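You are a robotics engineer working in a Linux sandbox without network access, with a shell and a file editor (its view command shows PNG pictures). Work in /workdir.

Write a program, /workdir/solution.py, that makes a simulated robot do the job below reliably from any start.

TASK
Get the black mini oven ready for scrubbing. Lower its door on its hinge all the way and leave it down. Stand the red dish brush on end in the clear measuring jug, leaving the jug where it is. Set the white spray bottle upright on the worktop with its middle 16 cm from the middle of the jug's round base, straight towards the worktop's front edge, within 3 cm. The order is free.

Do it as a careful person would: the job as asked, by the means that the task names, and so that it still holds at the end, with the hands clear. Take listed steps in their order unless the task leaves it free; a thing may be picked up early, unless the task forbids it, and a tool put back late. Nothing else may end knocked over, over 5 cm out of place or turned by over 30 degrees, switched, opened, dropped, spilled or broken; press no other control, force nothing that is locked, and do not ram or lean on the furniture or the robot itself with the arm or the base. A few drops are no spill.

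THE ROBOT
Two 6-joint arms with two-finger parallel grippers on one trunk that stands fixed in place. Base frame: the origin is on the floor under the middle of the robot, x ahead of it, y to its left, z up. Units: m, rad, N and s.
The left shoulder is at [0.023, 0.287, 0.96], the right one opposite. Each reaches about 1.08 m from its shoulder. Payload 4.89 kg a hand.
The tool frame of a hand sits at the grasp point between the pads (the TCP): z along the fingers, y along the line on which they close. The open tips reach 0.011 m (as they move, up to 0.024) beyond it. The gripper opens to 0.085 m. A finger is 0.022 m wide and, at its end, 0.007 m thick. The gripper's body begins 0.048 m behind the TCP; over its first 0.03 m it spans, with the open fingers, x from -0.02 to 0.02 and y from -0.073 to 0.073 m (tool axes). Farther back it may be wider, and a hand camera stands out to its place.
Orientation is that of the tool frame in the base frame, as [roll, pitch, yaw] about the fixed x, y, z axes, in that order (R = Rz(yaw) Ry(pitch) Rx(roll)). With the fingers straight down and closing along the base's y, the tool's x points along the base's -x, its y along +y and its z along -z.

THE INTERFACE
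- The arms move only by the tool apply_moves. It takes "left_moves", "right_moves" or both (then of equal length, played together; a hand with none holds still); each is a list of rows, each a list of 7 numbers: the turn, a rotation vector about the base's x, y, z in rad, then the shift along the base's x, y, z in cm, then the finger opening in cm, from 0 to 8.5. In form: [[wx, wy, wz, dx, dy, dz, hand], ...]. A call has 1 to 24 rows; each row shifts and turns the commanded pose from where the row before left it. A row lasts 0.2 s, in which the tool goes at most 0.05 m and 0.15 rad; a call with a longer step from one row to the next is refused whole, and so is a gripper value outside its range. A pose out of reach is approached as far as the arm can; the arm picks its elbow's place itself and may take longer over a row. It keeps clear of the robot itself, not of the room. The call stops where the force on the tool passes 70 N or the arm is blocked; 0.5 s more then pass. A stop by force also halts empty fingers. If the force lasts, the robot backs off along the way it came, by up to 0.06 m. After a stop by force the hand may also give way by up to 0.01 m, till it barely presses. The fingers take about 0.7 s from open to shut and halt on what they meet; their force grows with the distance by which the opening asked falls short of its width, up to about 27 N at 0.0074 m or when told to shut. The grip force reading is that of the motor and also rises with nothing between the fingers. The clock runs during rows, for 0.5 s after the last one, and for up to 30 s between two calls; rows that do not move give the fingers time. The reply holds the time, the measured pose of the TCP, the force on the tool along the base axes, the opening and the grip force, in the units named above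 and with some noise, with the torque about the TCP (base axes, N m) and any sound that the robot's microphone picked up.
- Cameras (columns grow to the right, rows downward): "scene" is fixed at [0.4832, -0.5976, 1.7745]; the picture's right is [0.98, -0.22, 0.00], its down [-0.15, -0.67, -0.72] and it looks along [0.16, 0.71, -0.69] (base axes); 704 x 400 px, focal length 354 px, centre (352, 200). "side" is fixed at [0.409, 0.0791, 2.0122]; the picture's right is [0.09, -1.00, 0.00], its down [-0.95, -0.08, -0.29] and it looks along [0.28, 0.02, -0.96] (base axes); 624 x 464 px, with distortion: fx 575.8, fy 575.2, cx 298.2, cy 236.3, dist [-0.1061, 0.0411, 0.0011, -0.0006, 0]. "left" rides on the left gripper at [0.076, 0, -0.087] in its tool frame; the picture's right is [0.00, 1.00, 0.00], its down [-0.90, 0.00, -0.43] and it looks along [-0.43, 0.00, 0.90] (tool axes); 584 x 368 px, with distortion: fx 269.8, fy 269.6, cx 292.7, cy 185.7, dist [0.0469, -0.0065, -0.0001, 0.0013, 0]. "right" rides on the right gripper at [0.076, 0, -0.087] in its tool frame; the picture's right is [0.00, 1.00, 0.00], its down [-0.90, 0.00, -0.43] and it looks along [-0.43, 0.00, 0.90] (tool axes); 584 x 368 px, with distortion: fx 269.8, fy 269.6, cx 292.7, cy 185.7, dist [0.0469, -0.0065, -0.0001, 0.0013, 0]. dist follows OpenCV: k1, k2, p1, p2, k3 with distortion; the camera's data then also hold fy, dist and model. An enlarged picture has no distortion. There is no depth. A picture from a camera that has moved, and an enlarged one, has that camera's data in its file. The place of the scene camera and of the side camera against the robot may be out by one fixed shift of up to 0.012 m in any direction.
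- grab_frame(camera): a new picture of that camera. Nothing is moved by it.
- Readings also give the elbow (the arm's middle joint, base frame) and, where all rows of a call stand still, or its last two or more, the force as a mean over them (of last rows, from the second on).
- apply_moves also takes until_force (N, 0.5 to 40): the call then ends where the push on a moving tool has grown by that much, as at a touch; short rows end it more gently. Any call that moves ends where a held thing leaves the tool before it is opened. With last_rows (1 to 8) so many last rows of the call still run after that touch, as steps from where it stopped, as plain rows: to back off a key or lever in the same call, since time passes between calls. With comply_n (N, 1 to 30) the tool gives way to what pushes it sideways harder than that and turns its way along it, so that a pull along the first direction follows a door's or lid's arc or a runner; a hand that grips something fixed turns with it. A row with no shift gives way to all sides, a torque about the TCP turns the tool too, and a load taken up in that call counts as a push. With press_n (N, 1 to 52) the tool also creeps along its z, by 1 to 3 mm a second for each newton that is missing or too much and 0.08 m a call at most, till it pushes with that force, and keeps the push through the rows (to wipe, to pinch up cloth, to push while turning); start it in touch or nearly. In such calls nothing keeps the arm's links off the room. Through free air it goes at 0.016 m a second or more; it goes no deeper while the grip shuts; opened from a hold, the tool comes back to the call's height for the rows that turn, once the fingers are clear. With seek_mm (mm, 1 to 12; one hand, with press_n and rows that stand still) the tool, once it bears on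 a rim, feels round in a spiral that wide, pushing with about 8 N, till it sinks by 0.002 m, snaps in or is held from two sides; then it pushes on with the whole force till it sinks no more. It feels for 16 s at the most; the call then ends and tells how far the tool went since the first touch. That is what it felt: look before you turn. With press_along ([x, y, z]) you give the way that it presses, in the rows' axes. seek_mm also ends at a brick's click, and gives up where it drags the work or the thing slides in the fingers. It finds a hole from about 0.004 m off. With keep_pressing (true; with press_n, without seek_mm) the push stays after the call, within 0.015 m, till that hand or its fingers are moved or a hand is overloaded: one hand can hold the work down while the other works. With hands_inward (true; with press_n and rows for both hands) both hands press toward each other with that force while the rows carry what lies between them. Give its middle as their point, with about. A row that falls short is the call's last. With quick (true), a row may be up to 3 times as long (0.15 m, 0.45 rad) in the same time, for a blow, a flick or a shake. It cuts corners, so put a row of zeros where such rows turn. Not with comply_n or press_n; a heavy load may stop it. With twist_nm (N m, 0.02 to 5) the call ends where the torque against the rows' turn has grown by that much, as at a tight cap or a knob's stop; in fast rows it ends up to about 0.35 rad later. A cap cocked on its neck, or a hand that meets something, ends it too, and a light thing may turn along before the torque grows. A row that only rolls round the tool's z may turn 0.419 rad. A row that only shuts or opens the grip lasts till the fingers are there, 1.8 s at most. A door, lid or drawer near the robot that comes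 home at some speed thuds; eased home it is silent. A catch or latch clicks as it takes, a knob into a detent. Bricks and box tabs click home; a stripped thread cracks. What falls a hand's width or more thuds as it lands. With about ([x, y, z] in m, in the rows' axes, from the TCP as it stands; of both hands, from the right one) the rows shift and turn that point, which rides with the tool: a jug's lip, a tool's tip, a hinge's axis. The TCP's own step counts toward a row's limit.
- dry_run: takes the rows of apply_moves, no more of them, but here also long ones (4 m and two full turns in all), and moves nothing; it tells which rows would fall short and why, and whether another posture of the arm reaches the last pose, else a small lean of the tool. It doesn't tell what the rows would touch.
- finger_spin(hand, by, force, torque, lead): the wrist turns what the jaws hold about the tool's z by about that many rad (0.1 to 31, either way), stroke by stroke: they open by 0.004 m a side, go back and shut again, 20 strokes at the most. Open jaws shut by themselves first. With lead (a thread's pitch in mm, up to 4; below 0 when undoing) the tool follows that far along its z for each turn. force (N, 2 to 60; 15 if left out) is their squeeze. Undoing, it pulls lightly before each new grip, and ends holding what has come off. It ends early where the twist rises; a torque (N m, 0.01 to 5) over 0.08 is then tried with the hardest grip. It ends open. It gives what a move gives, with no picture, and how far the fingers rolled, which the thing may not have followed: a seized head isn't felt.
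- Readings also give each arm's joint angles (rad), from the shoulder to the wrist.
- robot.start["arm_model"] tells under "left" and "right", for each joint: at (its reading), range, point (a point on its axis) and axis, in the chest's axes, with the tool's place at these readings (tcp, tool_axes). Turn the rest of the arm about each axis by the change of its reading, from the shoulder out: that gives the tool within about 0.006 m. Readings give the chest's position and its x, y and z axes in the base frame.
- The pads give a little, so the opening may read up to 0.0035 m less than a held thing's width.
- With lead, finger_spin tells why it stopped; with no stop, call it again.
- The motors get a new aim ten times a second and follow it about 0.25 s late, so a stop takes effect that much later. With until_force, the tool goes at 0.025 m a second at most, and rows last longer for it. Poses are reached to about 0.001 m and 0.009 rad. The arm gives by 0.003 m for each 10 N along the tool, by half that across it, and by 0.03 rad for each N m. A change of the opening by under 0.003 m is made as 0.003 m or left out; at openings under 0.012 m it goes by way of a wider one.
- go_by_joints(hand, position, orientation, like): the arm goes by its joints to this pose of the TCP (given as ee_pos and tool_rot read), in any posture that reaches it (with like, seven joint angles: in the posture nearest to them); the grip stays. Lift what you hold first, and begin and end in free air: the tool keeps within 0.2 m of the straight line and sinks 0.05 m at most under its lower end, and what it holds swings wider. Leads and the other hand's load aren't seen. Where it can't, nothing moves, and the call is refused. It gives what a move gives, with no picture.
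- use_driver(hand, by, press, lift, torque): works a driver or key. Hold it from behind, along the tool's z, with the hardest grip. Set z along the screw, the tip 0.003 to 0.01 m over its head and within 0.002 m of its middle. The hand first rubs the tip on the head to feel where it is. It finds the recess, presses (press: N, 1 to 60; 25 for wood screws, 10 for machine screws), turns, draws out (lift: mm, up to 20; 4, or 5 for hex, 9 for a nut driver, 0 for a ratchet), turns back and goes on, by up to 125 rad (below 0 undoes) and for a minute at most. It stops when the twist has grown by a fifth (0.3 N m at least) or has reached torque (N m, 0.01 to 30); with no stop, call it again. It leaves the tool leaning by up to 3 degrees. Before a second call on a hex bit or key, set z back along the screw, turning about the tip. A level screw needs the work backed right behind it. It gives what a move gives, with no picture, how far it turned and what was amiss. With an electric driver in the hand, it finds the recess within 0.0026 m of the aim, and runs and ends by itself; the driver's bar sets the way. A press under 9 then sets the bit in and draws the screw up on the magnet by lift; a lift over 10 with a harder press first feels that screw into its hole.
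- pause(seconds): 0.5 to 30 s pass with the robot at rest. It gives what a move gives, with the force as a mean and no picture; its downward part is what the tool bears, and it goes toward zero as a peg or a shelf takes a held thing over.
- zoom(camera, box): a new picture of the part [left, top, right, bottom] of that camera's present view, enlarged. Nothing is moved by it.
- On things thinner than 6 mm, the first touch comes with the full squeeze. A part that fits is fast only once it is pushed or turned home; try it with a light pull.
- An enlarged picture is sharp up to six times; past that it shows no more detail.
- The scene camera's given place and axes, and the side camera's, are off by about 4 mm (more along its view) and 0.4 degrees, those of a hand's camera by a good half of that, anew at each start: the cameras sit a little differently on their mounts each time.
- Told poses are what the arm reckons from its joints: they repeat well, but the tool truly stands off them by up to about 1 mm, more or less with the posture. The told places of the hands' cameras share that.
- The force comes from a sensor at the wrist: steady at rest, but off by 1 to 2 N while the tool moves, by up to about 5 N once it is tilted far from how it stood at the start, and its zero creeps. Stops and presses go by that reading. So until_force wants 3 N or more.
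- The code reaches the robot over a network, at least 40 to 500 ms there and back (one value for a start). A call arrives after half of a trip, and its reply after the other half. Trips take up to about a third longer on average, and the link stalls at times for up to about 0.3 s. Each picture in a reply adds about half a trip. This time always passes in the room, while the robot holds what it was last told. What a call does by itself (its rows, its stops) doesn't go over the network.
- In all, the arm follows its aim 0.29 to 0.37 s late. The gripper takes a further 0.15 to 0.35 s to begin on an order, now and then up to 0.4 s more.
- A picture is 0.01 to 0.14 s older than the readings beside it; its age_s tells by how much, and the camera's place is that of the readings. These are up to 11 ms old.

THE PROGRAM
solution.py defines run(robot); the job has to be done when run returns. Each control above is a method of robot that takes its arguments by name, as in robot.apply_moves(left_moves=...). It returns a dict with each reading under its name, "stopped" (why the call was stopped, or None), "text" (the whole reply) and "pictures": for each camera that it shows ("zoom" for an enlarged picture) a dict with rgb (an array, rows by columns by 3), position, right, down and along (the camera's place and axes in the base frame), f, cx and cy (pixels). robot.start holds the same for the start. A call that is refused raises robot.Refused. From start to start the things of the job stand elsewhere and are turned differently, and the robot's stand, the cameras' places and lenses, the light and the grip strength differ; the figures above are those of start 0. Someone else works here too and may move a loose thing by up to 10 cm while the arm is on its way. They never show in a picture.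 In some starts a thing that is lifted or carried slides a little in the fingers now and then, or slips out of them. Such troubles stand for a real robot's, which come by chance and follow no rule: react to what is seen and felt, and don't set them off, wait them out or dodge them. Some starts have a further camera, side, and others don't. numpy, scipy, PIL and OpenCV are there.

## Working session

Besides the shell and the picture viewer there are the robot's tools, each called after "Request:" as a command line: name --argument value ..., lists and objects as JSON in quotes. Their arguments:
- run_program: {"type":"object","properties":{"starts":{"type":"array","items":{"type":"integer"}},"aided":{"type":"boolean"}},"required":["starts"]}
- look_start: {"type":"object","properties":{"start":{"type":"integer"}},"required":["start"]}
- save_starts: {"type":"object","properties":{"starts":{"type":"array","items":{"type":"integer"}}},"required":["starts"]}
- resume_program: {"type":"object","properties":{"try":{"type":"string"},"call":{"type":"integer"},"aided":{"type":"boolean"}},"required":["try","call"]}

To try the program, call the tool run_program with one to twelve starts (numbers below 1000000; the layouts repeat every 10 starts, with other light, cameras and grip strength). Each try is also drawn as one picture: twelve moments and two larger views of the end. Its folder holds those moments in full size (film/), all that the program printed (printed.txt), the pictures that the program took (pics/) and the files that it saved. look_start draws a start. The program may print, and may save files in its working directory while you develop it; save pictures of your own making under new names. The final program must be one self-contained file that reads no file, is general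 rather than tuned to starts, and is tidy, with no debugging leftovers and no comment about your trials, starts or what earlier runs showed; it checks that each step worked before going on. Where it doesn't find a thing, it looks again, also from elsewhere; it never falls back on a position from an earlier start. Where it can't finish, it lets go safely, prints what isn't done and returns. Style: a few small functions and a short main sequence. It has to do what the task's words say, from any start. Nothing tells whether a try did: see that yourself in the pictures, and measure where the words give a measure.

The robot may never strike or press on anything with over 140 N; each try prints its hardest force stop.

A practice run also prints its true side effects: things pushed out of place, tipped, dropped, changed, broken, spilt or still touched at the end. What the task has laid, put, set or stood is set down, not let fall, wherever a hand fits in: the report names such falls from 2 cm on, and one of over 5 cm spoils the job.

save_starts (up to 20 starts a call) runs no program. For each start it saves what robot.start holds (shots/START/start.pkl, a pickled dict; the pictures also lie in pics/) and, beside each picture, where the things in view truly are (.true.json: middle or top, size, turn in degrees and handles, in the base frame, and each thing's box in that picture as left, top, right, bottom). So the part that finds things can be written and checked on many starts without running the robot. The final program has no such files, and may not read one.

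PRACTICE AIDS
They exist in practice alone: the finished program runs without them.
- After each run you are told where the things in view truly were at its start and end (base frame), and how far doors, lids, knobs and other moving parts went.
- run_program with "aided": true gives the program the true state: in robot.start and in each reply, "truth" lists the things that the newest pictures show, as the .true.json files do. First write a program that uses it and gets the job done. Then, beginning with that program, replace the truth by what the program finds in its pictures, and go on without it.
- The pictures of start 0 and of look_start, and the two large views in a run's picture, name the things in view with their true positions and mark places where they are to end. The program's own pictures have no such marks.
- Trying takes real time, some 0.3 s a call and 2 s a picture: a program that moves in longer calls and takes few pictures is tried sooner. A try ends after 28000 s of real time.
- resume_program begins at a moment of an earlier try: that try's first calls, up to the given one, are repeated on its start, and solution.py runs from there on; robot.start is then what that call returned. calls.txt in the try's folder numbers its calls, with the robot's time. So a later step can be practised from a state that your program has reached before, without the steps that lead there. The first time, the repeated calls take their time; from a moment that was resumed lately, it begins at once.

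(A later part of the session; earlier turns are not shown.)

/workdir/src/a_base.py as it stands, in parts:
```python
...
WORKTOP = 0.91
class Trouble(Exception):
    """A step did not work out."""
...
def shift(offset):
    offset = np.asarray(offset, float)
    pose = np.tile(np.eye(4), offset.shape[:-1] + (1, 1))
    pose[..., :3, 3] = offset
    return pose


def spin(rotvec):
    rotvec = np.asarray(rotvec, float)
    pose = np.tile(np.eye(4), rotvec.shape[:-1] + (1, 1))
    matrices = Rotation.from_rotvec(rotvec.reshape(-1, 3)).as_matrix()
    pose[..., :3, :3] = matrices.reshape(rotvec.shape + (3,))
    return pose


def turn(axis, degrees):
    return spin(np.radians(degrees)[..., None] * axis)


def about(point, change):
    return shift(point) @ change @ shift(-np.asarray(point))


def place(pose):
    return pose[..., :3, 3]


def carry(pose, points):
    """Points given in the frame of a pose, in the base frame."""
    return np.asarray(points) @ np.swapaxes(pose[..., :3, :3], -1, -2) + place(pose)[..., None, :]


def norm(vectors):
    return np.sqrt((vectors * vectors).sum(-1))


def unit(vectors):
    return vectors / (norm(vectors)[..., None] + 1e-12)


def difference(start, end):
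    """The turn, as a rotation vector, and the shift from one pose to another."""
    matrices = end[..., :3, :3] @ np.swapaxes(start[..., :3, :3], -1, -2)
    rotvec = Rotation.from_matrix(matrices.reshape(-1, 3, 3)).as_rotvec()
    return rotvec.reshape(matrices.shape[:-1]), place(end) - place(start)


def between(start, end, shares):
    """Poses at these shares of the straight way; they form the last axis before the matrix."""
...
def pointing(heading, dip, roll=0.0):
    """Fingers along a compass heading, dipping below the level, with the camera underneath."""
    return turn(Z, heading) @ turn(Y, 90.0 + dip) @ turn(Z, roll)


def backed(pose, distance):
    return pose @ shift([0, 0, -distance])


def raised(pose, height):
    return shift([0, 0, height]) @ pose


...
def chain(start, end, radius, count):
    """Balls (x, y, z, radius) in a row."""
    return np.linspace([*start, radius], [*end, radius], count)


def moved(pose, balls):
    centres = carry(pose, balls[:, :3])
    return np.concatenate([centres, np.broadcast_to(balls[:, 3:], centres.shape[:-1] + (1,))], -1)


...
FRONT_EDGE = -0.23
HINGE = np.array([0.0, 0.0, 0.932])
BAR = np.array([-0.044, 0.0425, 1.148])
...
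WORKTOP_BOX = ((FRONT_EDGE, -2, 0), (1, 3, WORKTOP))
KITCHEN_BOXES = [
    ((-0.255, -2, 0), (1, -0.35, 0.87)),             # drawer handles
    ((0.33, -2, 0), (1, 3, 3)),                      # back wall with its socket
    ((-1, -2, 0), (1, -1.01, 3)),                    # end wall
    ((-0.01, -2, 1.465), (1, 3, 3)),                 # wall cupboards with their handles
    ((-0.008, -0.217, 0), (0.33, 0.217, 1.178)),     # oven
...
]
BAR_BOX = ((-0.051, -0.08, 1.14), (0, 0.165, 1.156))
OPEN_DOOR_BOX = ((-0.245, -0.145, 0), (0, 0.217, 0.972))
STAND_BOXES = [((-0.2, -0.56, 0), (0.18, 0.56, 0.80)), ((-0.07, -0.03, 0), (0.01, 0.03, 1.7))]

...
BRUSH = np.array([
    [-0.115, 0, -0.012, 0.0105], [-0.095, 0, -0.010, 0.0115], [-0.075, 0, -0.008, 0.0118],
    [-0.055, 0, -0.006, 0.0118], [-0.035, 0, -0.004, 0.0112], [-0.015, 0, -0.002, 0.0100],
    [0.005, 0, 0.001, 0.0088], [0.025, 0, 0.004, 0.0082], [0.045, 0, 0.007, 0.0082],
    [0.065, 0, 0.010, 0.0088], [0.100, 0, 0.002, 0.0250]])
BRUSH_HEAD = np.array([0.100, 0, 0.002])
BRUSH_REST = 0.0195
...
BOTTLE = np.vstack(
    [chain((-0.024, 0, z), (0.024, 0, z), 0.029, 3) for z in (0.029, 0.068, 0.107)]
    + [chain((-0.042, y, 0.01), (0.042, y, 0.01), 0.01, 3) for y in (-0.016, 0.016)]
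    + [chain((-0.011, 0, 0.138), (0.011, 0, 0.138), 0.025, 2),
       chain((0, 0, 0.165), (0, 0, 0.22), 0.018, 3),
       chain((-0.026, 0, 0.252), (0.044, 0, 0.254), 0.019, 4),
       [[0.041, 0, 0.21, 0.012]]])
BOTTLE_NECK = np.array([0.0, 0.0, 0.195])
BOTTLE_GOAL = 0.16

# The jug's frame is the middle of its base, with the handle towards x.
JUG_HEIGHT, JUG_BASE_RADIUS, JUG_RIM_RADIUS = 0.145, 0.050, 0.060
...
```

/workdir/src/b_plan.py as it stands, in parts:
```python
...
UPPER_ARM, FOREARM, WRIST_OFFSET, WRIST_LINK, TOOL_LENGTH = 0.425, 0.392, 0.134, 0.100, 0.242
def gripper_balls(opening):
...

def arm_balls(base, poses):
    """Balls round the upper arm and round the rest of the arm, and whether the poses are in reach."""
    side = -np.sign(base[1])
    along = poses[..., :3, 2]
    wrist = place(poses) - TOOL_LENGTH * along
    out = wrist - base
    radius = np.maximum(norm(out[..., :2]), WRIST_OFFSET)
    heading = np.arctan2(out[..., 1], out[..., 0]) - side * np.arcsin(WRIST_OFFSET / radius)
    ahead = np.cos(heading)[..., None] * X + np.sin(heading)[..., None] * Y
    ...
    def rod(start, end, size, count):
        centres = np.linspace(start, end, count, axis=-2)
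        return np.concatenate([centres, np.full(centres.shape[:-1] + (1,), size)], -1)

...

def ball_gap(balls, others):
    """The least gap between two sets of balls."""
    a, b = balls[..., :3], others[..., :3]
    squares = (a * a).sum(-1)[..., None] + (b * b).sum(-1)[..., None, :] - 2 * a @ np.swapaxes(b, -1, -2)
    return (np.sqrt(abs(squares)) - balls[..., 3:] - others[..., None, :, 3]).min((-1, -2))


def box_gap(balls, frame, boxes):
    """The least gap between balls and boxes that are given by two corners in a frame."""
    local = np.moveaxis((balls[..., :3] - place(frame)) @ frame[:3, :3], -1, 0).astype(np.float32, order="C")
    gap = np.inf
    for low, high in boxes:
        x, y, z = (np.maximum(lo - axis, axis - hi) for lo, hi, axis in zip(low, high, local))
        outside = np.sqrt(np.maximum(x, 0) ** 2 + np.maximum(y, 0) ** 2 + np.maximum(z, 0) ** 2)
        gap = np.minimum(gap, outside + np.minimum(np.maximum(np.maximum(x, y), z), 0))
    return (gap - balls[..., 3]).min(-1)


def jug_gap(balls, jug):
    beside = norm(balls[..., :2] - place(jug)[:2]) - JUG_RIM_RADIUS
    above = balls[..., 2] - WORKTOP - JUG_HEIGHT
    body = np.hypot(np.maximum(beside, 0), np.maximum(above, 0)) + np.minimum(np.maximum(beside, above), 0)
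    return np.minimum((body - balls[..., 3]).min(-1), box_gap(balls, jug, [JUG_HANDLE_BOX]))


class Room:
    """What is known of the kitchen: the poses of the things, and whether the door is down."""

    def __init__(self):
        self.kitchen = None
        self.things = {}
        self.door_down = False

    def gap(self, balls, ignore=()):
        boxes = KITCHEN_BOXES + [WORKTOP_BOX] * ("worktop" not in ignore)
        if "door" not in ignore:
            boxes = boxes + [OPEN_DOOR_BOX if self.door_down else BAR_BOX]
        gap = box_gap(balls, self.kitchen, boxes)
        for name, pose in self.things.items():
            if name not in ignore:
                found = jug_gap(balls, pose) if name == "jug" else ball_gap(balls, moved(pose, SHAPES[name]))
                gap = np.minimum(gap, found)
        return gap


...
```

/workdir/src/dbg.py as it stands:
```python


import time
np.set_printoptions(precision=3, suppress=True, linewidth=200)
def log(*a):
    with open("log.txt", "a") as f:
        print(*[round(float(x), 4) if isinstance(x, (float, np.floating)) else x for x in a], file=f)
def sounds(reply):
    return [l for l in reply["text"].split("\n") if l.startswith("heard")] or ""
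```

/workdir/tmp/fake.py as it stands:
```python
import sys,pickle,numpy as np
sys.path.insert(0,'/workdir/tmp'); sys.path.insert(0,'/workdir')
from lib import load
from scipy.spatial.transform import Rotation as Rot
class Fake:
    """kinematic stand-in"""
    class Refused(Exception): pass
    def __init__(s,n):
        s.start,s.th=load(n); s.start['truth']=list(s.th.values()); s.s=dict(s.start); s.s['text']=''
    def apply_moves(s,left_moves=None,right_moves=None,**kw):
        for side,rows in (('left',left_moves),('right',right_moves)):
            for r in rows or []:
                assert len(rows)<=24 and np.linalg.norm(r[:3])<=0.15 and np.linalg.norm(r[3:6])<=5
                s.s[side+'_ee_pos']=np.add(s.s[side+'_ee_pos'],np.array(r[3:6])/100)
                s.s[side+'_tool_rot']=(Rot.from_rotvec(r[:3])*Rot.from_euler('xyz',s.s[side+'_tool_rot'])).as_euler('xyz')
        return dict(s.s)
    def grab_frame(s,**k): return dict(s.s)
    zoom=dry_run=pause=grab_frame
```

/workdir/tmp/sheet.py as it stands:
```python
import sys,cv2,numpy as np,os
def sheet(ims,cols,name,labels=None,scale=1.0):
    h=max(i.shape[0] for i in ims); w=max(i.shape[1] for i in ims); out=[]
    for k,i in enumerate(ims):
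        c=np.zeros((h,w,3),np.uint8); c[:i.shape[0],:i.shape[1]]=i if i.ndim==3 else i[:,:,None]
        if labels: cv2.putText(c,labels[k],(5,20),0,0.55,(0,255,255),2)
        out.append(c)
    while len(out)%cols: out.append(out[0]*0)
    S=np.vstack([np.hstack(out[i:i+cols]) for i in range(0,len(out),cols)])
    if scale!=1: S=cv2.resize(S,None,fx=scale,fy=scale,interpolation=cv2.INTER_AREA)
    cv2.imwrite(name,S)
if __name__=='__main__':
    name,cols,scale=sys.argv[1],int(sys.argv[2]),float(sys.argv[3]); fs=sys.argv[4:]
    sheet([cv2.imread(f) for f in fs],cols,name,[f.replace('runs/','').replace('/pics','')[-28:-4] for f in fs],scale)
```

```bash
cd /workdir && ls runs/005_start0/pics | grep png | tr '\n' ' '; cat runs/005_start0/calls.txt | head -70 | cut -c1-110; python3 tmp/sheet.py tmp/s.png 3 1 $(ls runs/005_start0/pics/*right.png runs/005_start0/pics/*left.png | sort | head -14 | tail -12)
```

```text
000_left.png 000_right.png 000_scene.png 000_side.png 003_left.png 004_right.png 007_left.png 011_right.png 013_right.png 016_right.png 026_right.png 027_scene.png 032_scene.png 035_right.png 036_scene.png 041_right.png 047_right.png 053_right.png 058_right.png 063_right.png 066_left.png 078_scene.png 080_scene.png 081_zoom.png 083_scene.png 089_left.png 1 1.5 s apply_moves
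2 3.1 s apply_moves
3 3.3 s grab_frame
4 3.6 s grab_frame
5 6.1 s apply_moves
6 6.3 s grab_frame
7 10.4 s apply_moves
8 12.6 s apply_moves
9 12.8 s grab_frame
10 15.7 s apply_moves
11 15.8 s grab_frame
12 19.6 s apply_moves
13 19.8 s grab_frame
14 21.2 s apply_moves
15 23.1 s apply_moves
16 25.1 s apply_moves
17 26.5 s apply_moves
18 30.1 s apply_moves
19 33.1 s apply_moves
20 34.7 s apply_moves
21 34.8 s grab_frame
22 35.1 s grab_frame
23 37.3 s apply_moves
24 40.2 s apply_moves
25 42.0 s apply_moves
26 42.1 s grab_frame
27 44.0 s apply_moves
28 45.6 s apply_moves
29 45.7 s grab_frame
30 46.0 s grab_frame
31 49.5 s apply_moves
32 53.1 s apply_moves
33 54.0 s apply_moves
34 54.2 s grab_frame
35 55.7 s apply_moves
36 58.0 s apply_moves
37 59.8 s apply_moves
38 61.3 s apply_moves
39 61.5 s grab_frame
40 65.7 s apply_moves
41 69.3 s apply_moves
42 72.3 s apply_moves
43 72.5 s grab_frame
44 73.8 s apply_moves
45 76.0 s apply_moves
46 77.9 s apply_moves
47 78.1 s grab_frame
48 81.1 s apply_moves
49 85.7 s apply_moves
50 87.9 s apply_moves
51 88.0 s grab_frame
52 92.8 s apply_moves
53 92.9 s grab_frame
54 93.2 s dry_run
55 98.1 s apply_moves
56 99.9 s apply_moves
57 101.7 s apply_moves
58 103.6 s apply_moves
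59 105.6 s apply_moves
60 107.6 s apply_moves
61 109.6 s apply_moves
62 109.7 s grab_frame
63 112.2 s apply_moves
64 112.3 s grab_frame
65 112.6 s zoom
66 116.6 s apply_moves
67 116.8 s grab_frame
68 118.0 s apply_moves
69 120.5 s apply_moves
70 122.9 s apply_moves
```

View /workdir/tmp/s.png

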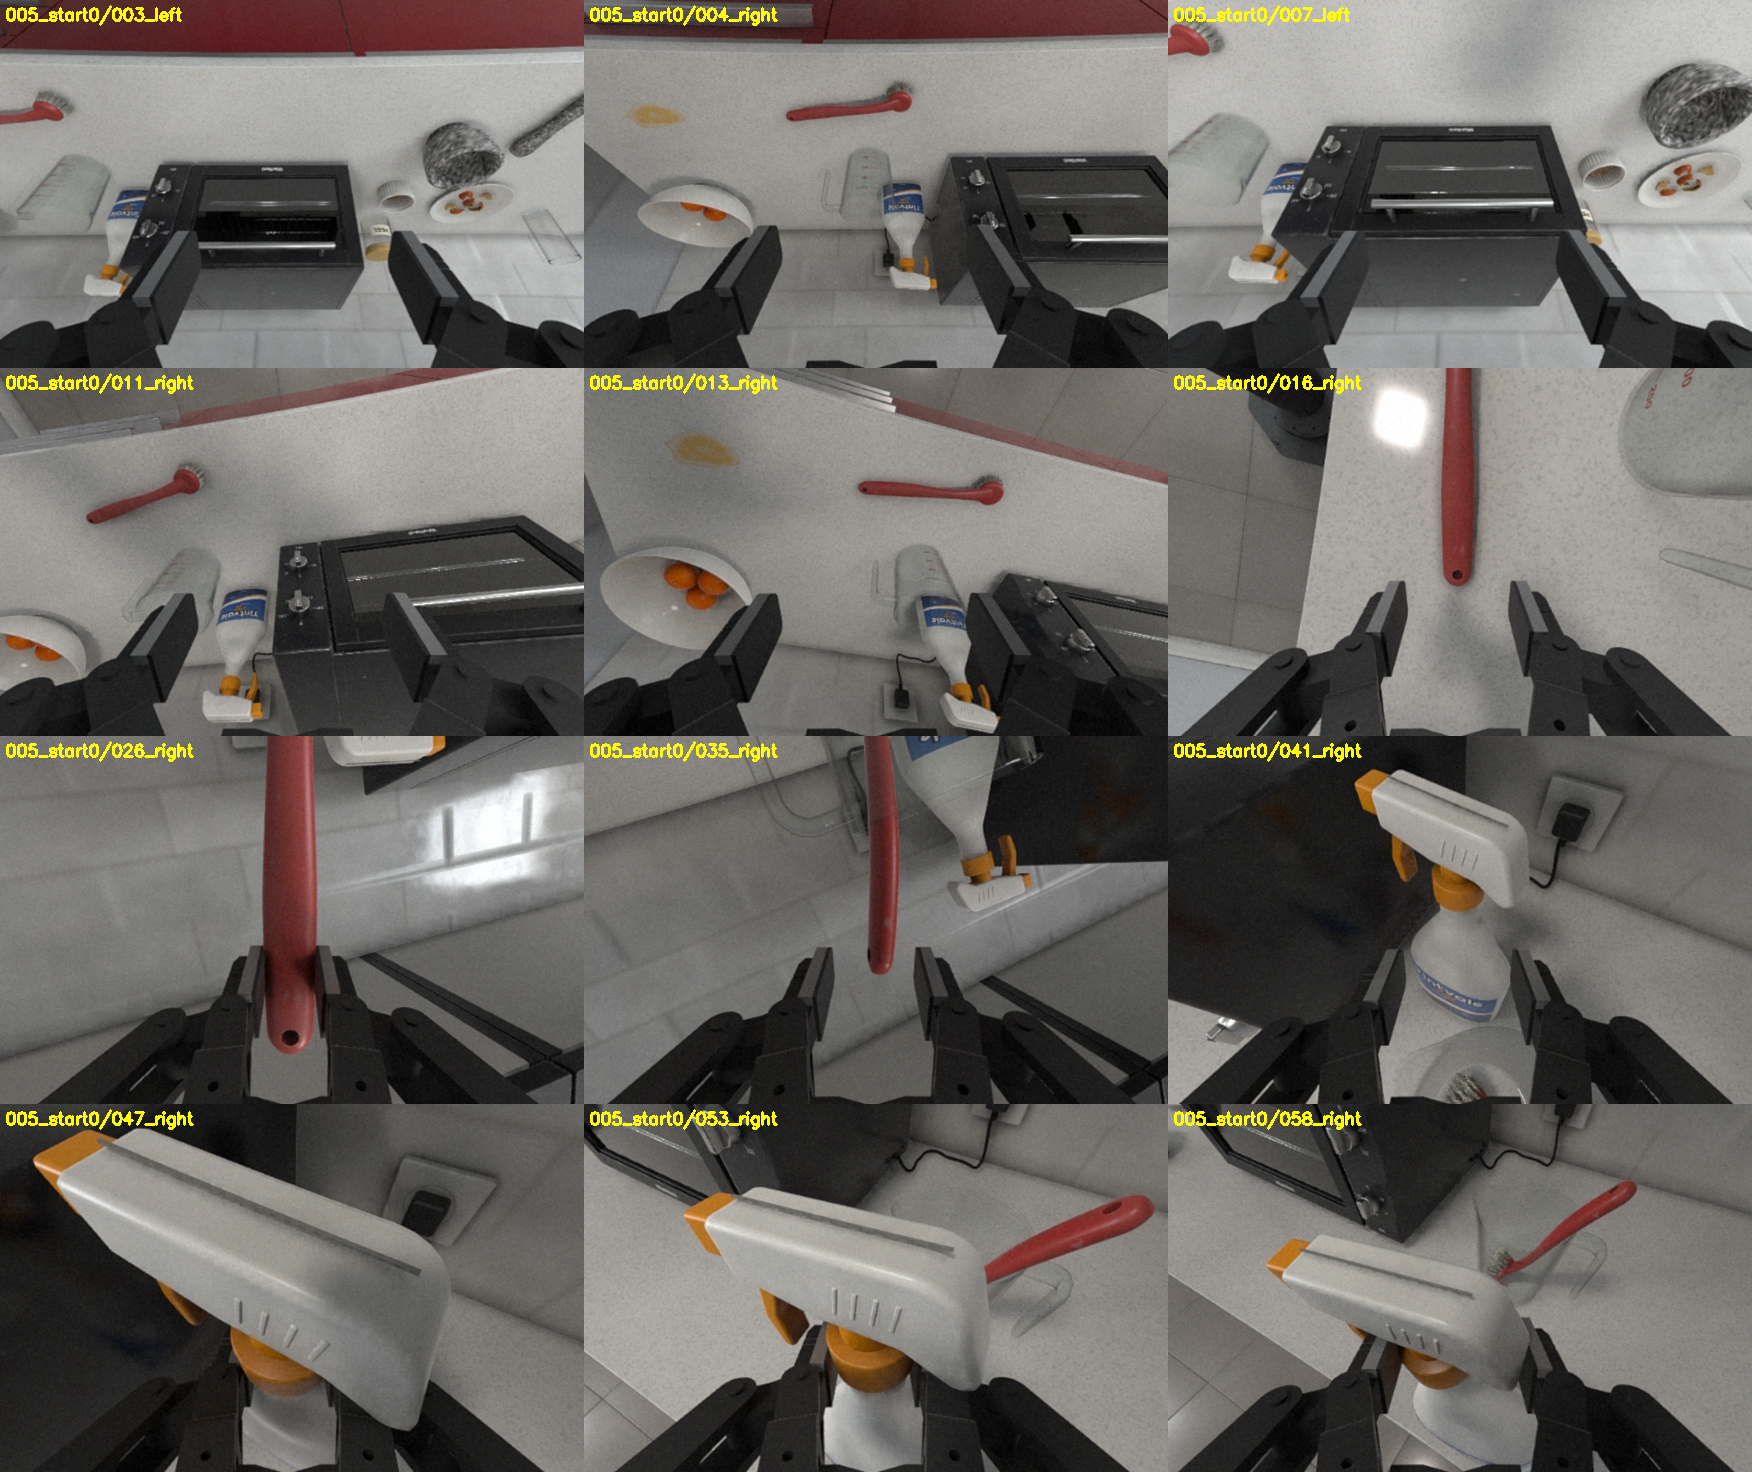

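```bash
cd /workdir && mkdir -p old && cp -r src old/src1 && python3 - <<'EOF'
import re
a=open('src/a_base.py').read()
a=a.replace('''BAR_BOX = ((-0.051, -0.08, 1.14), (0, 0.165, 1.156))
OPEN_DOOR_BOX = ((-0.245, -0.145, 0), (0, 0.217, 0.972))
''','''DOOR_BOX = ((-0.008, -0.142, 0.932), (0.014, 0.217, 1.174))
BAR_BOX = ((-0.051, -0.08, 1.14), (0, 0.165, 1.156))
''')
a=a.replace('''def raised(pose, height):
    return shift([0, 0, height]) @ pose
''','''def withdrawn(pose, distance):
    """Backed off on the level."""
    return shift(-distance * unit(pose[..., :3, 2] * [1, 1, 0])) @ pose


def raised(pose, height):
    return shift([0, 0, height]) @ pose


def apart(start, end, lever=0.15):
    """How far two poses differ, with the turn counted at the end of a lever."""
    rotvec, step = difference(start, end)
    return norm(step) + lever * norm(rotvec)


def heading_of(pose):
    return np.degrees(np.arctan2(pose[1, 0], pose[0, 0]))


def grid(*axes):
    """All combinations of the values, one column for each axis."""
    return np.array(list(product(*axes)), float).T
''')
open('src/a_base.py','w').write(a)

b=open('src/b_plan.py').read()
head=b[:b.index('class Room:')]
tail='''def door_pose(kitchen, angle):
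    return kitchen @ about(HINGE, turn(Y, -np.asarray(angle, float)))


class Room:
    """What is known of the kitchen: its pose, the angle of the door and the poses of the things."""

    def __init__(self):
        self.kitchen = None
        self.door = 0.0
        self.things = {}

    def gap(self, balls, ignore=()):
        gap = box_gap(balls, self.kitchen, KITCHEN_BOXES + [WORKTOP_BOX] * ("worktop" not in ignore))
        if "door" not in ignore:
            gap = np.minimum(gap, box_gap(balls, door_pose(self.kitchen, self.door), [DOOR_BOX, BAR_BOX]))
        for name, pose in self.things.items():
            if name not in ignore:
                found = jug_gap(balls, pose) if name == "jug" else ball_gap(balls, moved(pose, BALLS[name]))
                gap = np.minimum(gap, found)
        return gap

    def local(self, points):
        return (points - place(self.kitchen)) @ self.kitchen[:3, :3]

    def point(self, *local):
        return carry(self.kitchen, [local])[0]


class Hand:
    """One arm: its readings, its straight moves, and routes that keep clear of everything."""

    def __init__(self, robot, side, room):
        self.robot, self.side, self.room = robot, side, room
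        self.base = np.add(robot.start["chest position"], robot.start["arm_model"][side]["point"][0])
        self.other = None
        self.opening = 0.085
        self.held = None     # the name of the thing in the hand
        self.grip = None     # its pose in the tool's frame
        self.note(robot.start)

    def note(self, reply):
        rotvec = Rotation.from_euler("xyz", reply[f"{self.side}_tool_rot"]).as_rotvec()
        self.pose = shift(reply[f"{self.side}_ee_pos"]) @ spin(rotvec)
        self.gap = reply[f"{self.side}_finger_gap"]
        self.force = np.array(reply[f"{self.side}_ft_force"])
        return reply

    def play(self, rows, **options):
        reply = self.note(self.robot.apply_moves(**{f"{self.side}_moves": rows}, **options))
        log("move", self.side, place(self.pose), "gap", self.gap, "F", self.force, str(reply["stopped"])[:110], sounds(reply))
        return reply["stopped"]

    def move(self, *poses, step=0.04, **options):
        """Go straight through these poses. Returns why the arm stopped early, or None."""
        rows = []
        for last, pose in zip((self.pose, *poses), poses):
            rotvec, offset = difference(last, pose)
            count = int(np.ceil(max(norm(offset) / step, norm(rotvec) / min(0.14, 5 * step), 1e-6)))
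            rows += [[*(rotvec / count).tolist(), *(100 * offset / count).tolist(), 100 * self.opening]] * count
        for first in range(0, len(rows), 24):
            stopped = self.play(rows[first:first + 24], **options)
            if stopped:
                return stopped
        return None

    def reach(self, *poses, **options):
        """Go straight through these poses, which must work."""
        stopped = self.move(*poses, **options)
        if stopped or apart(self.pose, poses[-1]) > 0.015:
            raise Trouble(f"the {self.side} arm did not get there: {stopped or 'out of reach'}")

    def fingers(self, opening):
        self.opening = opening
        self.play([[0] * 6 + [100 * opening]] * 3)

    def balls(self):
        upper, lower, _ = arm_balls(self.base, self.pose)
        return np.vstack([upper, lower, moved(self.pose, gripper_balls(self.gap))])

    def clearance(self, poses, opening, ignore=()):
        """How far the arm stays from everything in these poses; negative where out of reach."""
        upper, lower, reached = arm_balls(self.base, poses)
        gripper = gripper_balls(opening)
        hand = moved(poses, gripper)
        outer = np.concatenate([lower, hand], -2)
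        whole = np.concatenate([upper, outer], -2)
        palm = np.concatenate([lower, hand[..., gripper[:, 3] > 0.015, :]], -2)
        gap = np.minimum.reduce([
            self.room.gap(whole, ignore), box_gap(palm, self.room.kitchen, [WORKTOP_BOX]),
            ball_gap(whole, self.other.balls()) - 0.02, box_gap(outer, np.eye(4), STAND_BOXES) - 0.01,
            ball_gap(hand, upper) - 0.01, ball_gap(hand[..., gripper[:, 3] < 0.03, :], lower[..., :7, :])])
        return np.where(reached, gap, np.minimum(gap, 0) - 0.05)

    def risks(self, poses):
        """The clearance of arm and load in these poses, and a cost for where a load would fall."""
        gaps = self.clearance(poses, max(self.opening, self.gap))
        if not self.held:
            return gaps, 0.0
        load = moved(poses @ self.grip, BALLS[self.held])
        height = (load[..., 2] - load[..., 3]).min(-1) - WORKTOP
        inward = self.room.local(load[..., :3].mean(-2))[..., 0] - FRONT_EDGE
        gaps = np.minimum.reduce([gaps, 2 * height - 0.03, self.room.gap(load, ("worktop",)),
                                  ball_gap(load, self.other.balls()) - 0.02])
        return gaps, 12 * height.clip(0) + 60 * (0.1 - inward).clip(0)

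    def judge(self, ways):
        """The cost and the least clearance of ways that are given by their corner poses."""
        poses = between(ways[:, :-1], ways[:, 1:], np.linspace(0, 1, 16))
        gaps, costs = self.risks(poses)
        for end, gap in ((ways[0, 0], gaps[0, 0, 0]), (ways[0, -1], gaps[0, -1, -1])):
            gaps = gaps + max(0.012 - gap, 0) * (2 - norm(place(poses) - place(end)) / 0.03).clip(0, 1)
        costs = costs + 1 + 8 * ((0.04 - gaps).clip(0) / 0.03) ** 2
        least = gaps.min((1, 2))
        return (apart(ways[:, :-1], ways[:, 1:]) * costs.mean(-1)).sum(-1) + 100 * (0.01 - least).clip(0), least

    def detours(self, goal):
        """Ways to start a search from: straight, over the top, round the front, rolled either way."""
        offsets = [(0, 0, 0), (0, 0, 0.1), (0, 0, 0.2), (-0.12, 0, 0), (-0.12, 0, 0.14), (0, -0.12, 0.03)]
        rolls = (0,) if self.held else (0, -65, 65)
        return np.array([[self.pose, *between(self.pose, goal, [1 / 3, 2 / 3]), goal]] + [
            [self.pose, shift(first) @ self.pose @ turn(Z, roll), shift(second) @ goal @ turn(Z, -roll), goal]
            for first, second, roll in product(offsets, offsets, rolls)])

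    def route(self, goal):
        """Corner poses of a short way to the goal that keeps clear and carries a load low."""
        ways = self.detours(goal)
        if self.judge(ways[:1])[1][0] > (0.035 if apart(self.pose, goal) > 0.05 else 0.008):
            return [goal]
        random = np.random.default_rng(0)
        twist = [0, 0, 0.8] if self.held == "bottle" else [0.4, 0.4, 0.7]
        costs, gaps = self.judge(ways)
        for scale in (1, 1, 0.6, 0.6, 0.4, 0.3, 0.2, 0.1) * 3:
            best = costs.argsort()[:8]
            tries = ways[best[random.integers(8, size=64) * (random.random(64) < 0.6)]]
            noise = scale * random.normal(size=(2, 64, 2, 3)) * random.random((2, 64, 2, 1))
            tries[:, 1:3, :3, :3] = spin(noise[0] * twist)[..., :3, :3] @ tries[:, 1:3, :3, :3]
            tries[:, 1:3, :3, 3] += noise[1] * [0.13, 0.13, 0.09]
            ways, costs, gaps = (np.concatenate([old[best], new]) for old, new in
                                 zip((ways, costs, gaps), (tries, *self.judge(tries))))
            if scale == 0.1 and gaps[costs.argmin()] > 0.009:
                break
        log("route", self.side, "gap", gaps[costs.argmin()], "cost", costs.min(), place(ways[costs.argmin()]).ravel())
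        if gaps[costs.argmin()] < 0.005:
            raise Trouble(f"there is no clear way for the {self.side} arm")
        return list(ways[costs.argmin(), 1:])

    def travel(self, goal):
        """Go to a pose by a clear route."""
        for corner in self.route(goal):
            self.reach(corner)
'''
open('src/b_plan.py','w').write(head+tail)
a=open('src/a_base.py').read()
a=a.replace('''# The jug's frame''','''BALLS = {"brush": BRUSH, "bottle": BOTTLE}

# The jug's frame''').replace("BOTTLE_GOAL = 0.16\n\nBALLS","BOTTLE_GOAL = 0.16\nBALLS")
open('src/a_base.py','w').write(a)
EOF
cat > src/d_steps.py <<'EOF'


# ---------------------------------------------------------------- choosing grips and goals

BRUSH_OPENING, BOTTLE_OPENING, BAR_OPENING = 0.05, 0.046, 0.04
APPROACH, CARRY_HEIGHT = 0.09, 0.04


def choose(gaps, dislike, enough=0.03):
    """Of choices with these clearances, the number of the best one, or None if all are too tight."""
    pick = (np.minimum(gaps, enough) - dislike - (gaps < 0.005)).argmax()
    return pick if gaps[pick] >= 0.005 else None


def top_grips(thing, axis, points, tilts, leans, rolls):
    """Tool poses that reach down to points of a lying thing, with the fingers closing across its axis."""
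    along = thing[:3, :3] @ axis
    grips = (shift(carry(thing, points)) @ turn(Z, np.degrees(np.arctan2(along[1], along[0])))
             @ turn(X, leans) @ pointing(180, 90 + tilts, rolls))
    tips = carry(grips, grid((-0.011, 0.011), (-0.022, 0.022), [0.023]).T)
    too_deep = (WORKTOP + 0.003 - tips[..., 2].min(-1)).clip(0)
    return grips @ shift(too_deep[:, None] / grips[:, 2, 2:3] * Z)


def grip_gaps(hand, name, grips, opening):
    """The room for closing in on a thing with these tool poses, and for lifting it."""
    poses = [backed(grips, distance) for distance in (0, 0.03, 0.06, APPROACH)] + [raised(grips, CARRY_HEIGHT)]
    return hand.clearance(np.stack(poses, 1), opening, (name, "worktop")).min(-1)


def insertions(room):
    """Ways to stand the brush in the jug (over the rim, on the floor, leaning), and their dislike."""
    jug = place(room.things["jug"])
    bottle_side = np.sign(room.local(place(room.things.get("bottle", room.kitchen)))[1] - room.local(jug)[1])
    headings, leans = grid(range(-60, 76, 15), (0, -35, 35))
    axes = turn(Z, heading_of(room.kitchen) - 90 * bottle_side + leans)[:, :3, 1]
    upright = turn(Z, headings + 180) @ turn(Y, 90) @ shift(-BRUSH_HEAD)
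    ways = [shift(jug + (height + 0.029) * Z) @ turn(axes, slant) @ upright
            for height, slant in ((JUG_HEIGHT + 0.025, 10), (0, 10), (0, 21))]
    return np.stack(ways, 1), 4e-5 * (abs(headings - 10) + abs(leans))


def insertion_gaps(hand, grip):
    """Tool poses, clearances and dislikes of the ways into the jug with the brush held so."""
    ways, dislike = insertions(hand.room)
    tools = ways @ np.linalg.inv(grip)
    poses = np.concatenate([tools, backed(tools[:, 2:], 0.07)], 1)
    return tools, hand.clearance(poses, 0.04, ("brush",)).min(-1), dislike


def plan_insertion(hand):
    tools, gaps, dislike = insertion_gaps(hand, hand.grip)
    pick = choose(gaps, dislike + 0.02 * apart(hand.pose, tools[:, 0]).clip(0, 0.12), 0.025)
    log("insertion", pick, gaps.max())
    if pick is None:
        raise Trouble("there is no room to put the brush in the jug")
    return tools[pick]


def plan_brush_grip(hand):
    """A tool pose for taking the brush, and whether it can go on into the jug when held so."""
    brush = hand.room.things["brush"]
    spots, tilts, leans, rolls = grid((-0.083, -0.063, -0.03, 0, 0.03), (-25, 0, 15, 28, 40), (0, -12, 12, -24, 24), (0, 180))
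    points = spots[:, None] * X + np.interp(spots, BRUSH[:, 0], BRUSH[:, 2])[:, None] * Z
    grips = top_grips(brush, X, points, tilts, leans, rolls)
    gaps = grip_gaps(hand, "brush", grips, BRUSH_OPENING)
    dislike = 8e-4 * abs(leans) + 1e-4 * abs(tilts - 20) + 4e-5 * rolls
    in_jug = np.zeros(len(grips))
    for i in np.flatnonzero((gaps > 0.005) & (spots < -0.05) & (tilts >= 0) & (abs(leans) < 20)):
        in_jug[i] = min(insertion_gaps(hand, np.linalg.inv(grips[i]) @ brush)[1].max(), 0.025)
    fit = in_jug > 0.008
    pick = choose(gaps, dislike - in_jug - 0.1 * fit + 0.1 * abs(spots) * ~fit)
    if pick is None:
        raise Trouble("there is no room to take the brush")
    log("brush grip", hand.side, spots[pick], tilts[pick], leans[pick], rolls[pick], gaps[pick], in_jug[pick])
    return grips[pick], fit[pick]


def bottle_grips(hand):
    """Tool poses for taking the standing bottle by its neck, with their clearances and dislikes."""
    bottle = hand.room.things["bottle"]
    headings, dips, rolls = grid(range(-60, 91, 5), (10, 15, 20, 25), (0, 180))
    grips = backed(shift(carry(bottle, [BOTTLE_NECK])[0]) @ pointing(headings, dips, rolls), 0.007)
    poses = np.stack([backed(grips, distance) for distance in (0, 0.015, 0.03, 0.06)], 1)
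    sprayer = box_gap(moved(poses, gripper_balls(BOTTLE_OPENING)), bottle, SPRAYER_BOXES).min(-1)
    dislike = 3 * (0.006 - sprayer).clip(0) + 5e-5 * abs(headings - 20) + 1e-4 * abs(dips - 20) + 4e-5 * rolls
    return grips, np.where(sprayer > 0, grip_gaps(hand, "bottle", grips, BOTTLE_OPENING), -1), dislike


def plan_bottle_grip(hand):
    grips, gaps, dislike = bottle_grips(hand)
    pick = choose(gaps, dislike)
    if pick is None:
        raise Trouble("there is no room to take the bottle")
    log("bottle grip", grid(range(-60, 91, 5), (10, 15, 20, 25), (0, 180))[:, pick], gaps[pick], dislike[pick])
    return grips[pick]


def bottle_goal(room):
    return place(room.things["jug"]) - BOTTLE_GOAL * room.kitchen[:3, 0]


def retreat(name, tools, distance=APPROACH):
    """Tool poses after letting go: level from under the bottle's sprayer, else straight back."""
    return withdrawn(tools, distance) if name == "bottle" else backed(tools, distance)


def plan_setting_down(hand, poses, dislike=0.0):
    """Of these resting poses for the held thing, the tool poses over and at the best one."""
    tools = poses @ np.linalg.inv(hand.grip)
    way = np.stack([raised(tools, CARRY_HEIGHT), tools, retreat(hand.held, tools)], 1)
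    gaps = np.minimum(hand.clearance(way, 0.06, ("worktop",)).min(-1),
                      hand.room.gap(moved(poses, BALLS[hand.held]), ("worktop",)))
    rolled = abs(wrist_roll(hand.base, tools) - wrist_roll(hand.base, hand.pose)) > 3
    pick = choose(gaps, dislike + 0.03 * apart(hand.pose, way[:, 0]) + 0.05 * rolled)
    if pick is None:
        raise Trouble(f"there is no room to set the {hand.held} down")
    log("set down", place(poses[pick]), heading_of(poses[pick]), gaps[pick])
    return way[pick]


def plan_bottle_place(hand):
    turns = heading_of(hand.pose @ hand.grip) + np.arange(-180, 180, 10.0)
    return plan_setting_down(hand, shift(bottle_goal(hand.room)) @ turn(Z, turns))


def plan_free_place(hand):
    """Tool poses for putting the held thing down on a roomy spot of the worktop."""
    room = hand.room
    xs, ys, turns = grid(np.arange(-0.14, 0.2, 0.05), np.arange(-0.8, -0.2, 0.05), range(0, 360, 30))
    height = WORKTOP + BRUSH_REST * (hand.held == "brush")
    poses = room.kitchen @ shift(np.stack([xs, ys, 0 * xs + height], -1)) @ turn(Z, turns)
    balls = moved(poses, BALLS[hand.held])
    spare = np.minimum(room.gap(balls, ("worktop",)), room.local(balls[..., :3])[..., 0].min(-1) - FRONT_EDGE + 0.03)
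    return plan_setting_down(hand, poses, (0.09 - spare).clip(0))


def door_poses(kitchen, angles, along, skew, roll):
    """Tool poses with the door's bar between the fingertips; the hand levels out as the door sinks."""
    bars = carry(door_pose(np.eye(4), angles), [BAR + along * Y])[..., 0, :]
    dips = np.interp(angles, (0, 75), (42, 13))
    return backed(kitchen @ shift(bars) @ turn(Y, dips) @ turn(Z, skew) @ pointing(0, 0, roll), 0.008)


def plan_door(hand):
    """Where along the bar, how skewed and how rolled this hand lowers the door best, or None."""
    room = hand.room
    choices = grid((0, -0.035, 0.035, -0.07, 0.07), (0, 10, -10, 20, -20, 30, -30, 40, -40), (90, -90)).T
    angles = np.linspace(room.door, 78, 9)
    arcs = np.array([door_poses(room.kitchen, angles, *choice) for choice in choices])
    slab = box_gap(moved(np.linalg.inv(door_pose(room.kitchen, angles)) @ arcs, gripper_balls(0.02)), np.eye(4), [DOOR_BOX])
    poses = np.concatenate([arcs, backed(arcs[:, :1], APPROACH), withdrawn(arcs[:, -1:], 0.04)], 1)
    gaps = np.minimum(hand.clearance(poses, 0.02, ("door", "worktop")).min(-1), slab.min(-1) + 0.01)
    pick = choose(gaps, 0.05 * abs(choices[:, 0]) + 4e-4 * abs(choices[:, 1]), 0.02)
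    log("door plan", hand.side, None if pick is None else (choices[pick], gaps[pick], slab.min(-1)[pick]), gaps.max())
    return None if pick is None else choices[pick]


def viewpoints(eyes, target):
    """Tool poses that put the hand's camera at these places, looking at the target."""
    rays = unit(target - eyes)
    poses = pointing(np.degrees(np.arctan2(rays[:, 1], rays[:, 0])), np.degrees(np.arcsin(-rays[:, 2])) + 25.5, 0 * rays[:, 0])
    return shift(eyes) @ poses @ shift([-0.076, 0, 0.087])


def look_from(hand, eye, target):
    """Bring the hand's camera as near to a place as there is room for; both are in the kitchen's frame."""
    offsets = grid((0.04, 0, -0.04, -0.08, -0.14), (0, -0.06, 0.06, -0.12, 0.12), (0.05, 0, -0.04, -0.08, -0.12)).T
    poses = viewpoints(hand.room.point(*eye) + offsets, hand.room.point(*target))
    pick = choose(hand.clearance(poses, 0.085), 0.05 * norm(offsets), 0.04)
    log("look", hand.side, eye, None if pick is None else offsets[pick])
    if pick is None:
        raise Trouble("there is no room to look")
    hand.travel(poses[pick])
    if hand.opening < 0.085:
        hand.fingers(0.085)
EOF
python3 - <<'EOF'
b=open('/workdir/src/b_plan.py').read()
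old=b[b.index('def arm_balls'):b.index('def ball_gap')]
new='''def wrist_axes(base, poses):
    """The wrist's place, the level direction of the arm's plane, and the direction of the wrist link."""
    wrist = place(poses) - TOOL_LENGTH * poses[..., :3, 2]
    out = wrist - base
    radius = np.maximum(norm(out[..., :2]), WRIST_OFFSET)
    heading = np.arctan2(out[..., 1], out[..., 0]) + np.sign(base[1]) * np.arcsin(WRIST_OFFSET / radius)
    ahead = np.cos(heading)[..., None] * X + np.sin(heading)[..., None] * Y
    return wrist, ahead, np.cross(poses[..., :3, 2], np.cross(Z, ahead))


def wrist_roll(base, poses):
    link = wrist_axes(base, poses)[2]
    return np.arctan2((link * poses[..., :3, 1]).sum(-1), -(link * poses[..., :3, 0]).sum(-1))


def arm_balls(base, poses):
    """Balls round the upper arm and round the rest of the arm, and whether the poses are in reach."""
    wrist, ahead, link = wrist_axes(base, poses)
    bend, link = norm(link), unit(link)
    knee = wrist - WRIST_LINK * link
    far, high = ((knee - base) * ahead).sum(-1), knee[..., 2] - base[2]
    span = np.hypot(far, high)
    cosine = (UPPER_ARM ** 2 + span ** 2 - FOREARM ** 2) / (2 * UPPER_ARM * span)
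    lift = np.arctan2(high, far) + np.arccos(np.clip(cosine, -1, 1))
    elbow = base + UPPER_ARM * (np.cos(lift)[..., None] * ahead + np.sin(lift)[..., None] * Z)
    pitch = (np.arctan2(far - UPPER_ARM * np.cos(lift), high - UPPER_ARM * np.sin(lift)) % (2 * np.pi)
             + np.arctan2(link[..., 2], (link * ahead).sum(-1)))
    reached = ((span > 0.19) & (span < 0.802) & (bend > 0.35) & (pitch > -0.3) & (pitch < 4.65)
               & (abs(wrist_roll(base, poses)) < 3.01))
    aside = np.sign(base[1]) * np.cross(ahead, Z)
    foot = np.broadcast_to(base, aside.shape)
    upper = [chain(foot + 0.14 * aside, elbow + 0.14 * aside, 0.064, 7), chain(foot, foot - 0.08 * Z, 0.07, 2)]
    lower = [chain(elbow, knee - 0.127 * aside, 0.055, 7), chain(knee - 0.15 * aside, knee - 0.06 * aside, 0.046, 2),
             chain(knee - 0.025 * link, knee + 0.04 * link, 0.046, 2)]
    return np.concatenate(upper, -2), np.concatenate(lower, -2), reached


'''
open('/workdir/src/b_plan.py','w').write(b.replace(old,new))
a=open('/workdir/src/a_base.py').read()
a=a.replace('''    return np.linspace([*start, radius], [*end, radius], count)''','''    centres = np.linspace(start, end, count, axis=-2)
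    return np.concatenate([centres, np.full(centres.shape[:-1] + (1,), radius)], -1)''')
a=a.replace("BOTTLE_NECK =","SPRAYER_BOXES = [((-0.041, -0.015, 0.23), (0.059, 0.015, 0.27)), ((0.033, -0.007, 0.198), (0.047, 0.007, 0.24))]\nBOTTLE_NECK =")
open('/workdir/src/a_base.py','w').write(a)
EOF
cat > tmp/t2.py <<'EOF'
import sys; sys.path.insert(0,'/workdir/tmp')
from fake import *
src=''.join(open('/workdir/src/'+f).read() for f in ('a_base.py','b_plan.py','d_steps.py','dbg.py'))
exec(src)
log=lambda *a: print('   ',*[np.round(x,3) if isinstance(x,float) else x for x in a]) if a[0]=='door plan' else None
for px in (0.577,0.627,0.677,0.727,0.827,0.927):
  for py in (0.17,0.27,0.32,0.42):
    r=Fake(0); room=Room(); R=Hand(r,'right',room); L=Hand(r,'left',room); R.other,L.other=L,R
    room.kitchen=shift([px,py,0])
    print(px,py)
    R.pose=shift([0.35,-0.45,1.3])@pointing(0,70)
    if plan_door(L) is None:
        L.pose=shift([0.33,0.8,1.28])@pointing(20,70); plan_door(R)
EOF
python3 tmp/t2.py 2>&1 | paste -sd' ' | sed 's/ \(0\.[5-9][27]7 0\.[0-9]*\) /\n\1 /g' | sed 's/np.float64//g; s/np.float32//g; s/array//g; s/\(0\.[0-9][0-9][0-9]\)[0-9]*/\1/g'
```

```text
0.577 0.17     door plan left None -0.014     door plan right (([ 0., 10., 90.]), (0.008), (-0.001)) 0.008
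0.577 0.27     door plan left None -0.064     door plan right (([ -0.035,  20.   , -90.   ]), (0.005), (-0.002)) 0.007
0.577 0.32     door plan left None -0.066     door plan right (([ -0.07,  30.  , -90.  ]), (0.005), (-0.004)) 0.005
0.577 0.42     door plan left (([  0.07, -40.  , -90.  ]), (0.005), (-0.004)) 0.006
0.627 0.17     door plan left None 0.002     door plan right (([ 0., 10., 90.]), (0.008), (-0.001)) 0.008
0.627 0.27     door plan left None -0.024     door plan right (([-0.07, 10.  , 90.  ]), (0.006), (-0.001)) 0.007
0.627 0.32     door plan left None -0.035     door plan right (([ -0.07,  20.  , -90.  ]), (0.007), (-0.002)) 0.007
0.627 0.42     door plan left (([  0.07, -30.  , -90.  ]), (0.005), (-0.004)) 0.006
0.677 0.17     door plan left (([ -0.035,   0.   , -90.   ]), (0.009), (-0.000)) 0.009
0.677 0.27     door plan left None -0.008     door plan right (([-0.07, 10.  , 90.  ]), (0.008), (-0.001)) 0.008
0.677 0.32     door plan left (([  0.07, -40.  , -90.  ]), (0.005), (-0.004)) 0.006
0.677 0.42     door plan left (([  0.035, -30.   , -90.   ]), (0.005), (-0.004)) 0.006
0.727 0.17     door plan left (([-0.035,  0.   , 90.   ]), (0.009), (-0.000)) 0.009
0.727 0.27     door plan left (([ -0.07,  10.  , -90.  ]), (0.008), (-0.001)) 0.008
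0.727 0.32     door plan left (([ -0.07,  20.  , -90.  ]), (0.007), (-0.002)) 0.007
0.727 0.42     door plan left None -0.006     door plan right (([-0.07, 30.  , 90.  ]), (0.005), (-0.004)) 0.006
0.827 0.17     door plan left (([ 0.,  0., 90.]), (0.009), (-0.000)) 0.009
0.827 0.27     door plan left (([ 0.,  0., 90.]), (0.009), (-0.000)) 0.009
0.827 0.32     door plan left (([-0.035,  0.   , 90.   ]), (0.009), (-0.000)) 0.009
0.827 0.42     door plan left (([ 0.,  0., 90.]), (0.009), (-0.000)) 0.009
0.927 0.17     door plan left (([ 0.,  0., 90.]), (0.009), (-0.000)) 0.009
0.927 0.27     door plan left (([ 0.,  0., 90.]), (0.009), (-0.000)) 0.009
0.927 0.32     door plan left (([ 0.,  0., 90.]), (0.009), (-0.000)) 0.009
0.927 0.42     door plan left (([ 0.,  0., 90.]), (0.009), (-0.000)) 0.009
```

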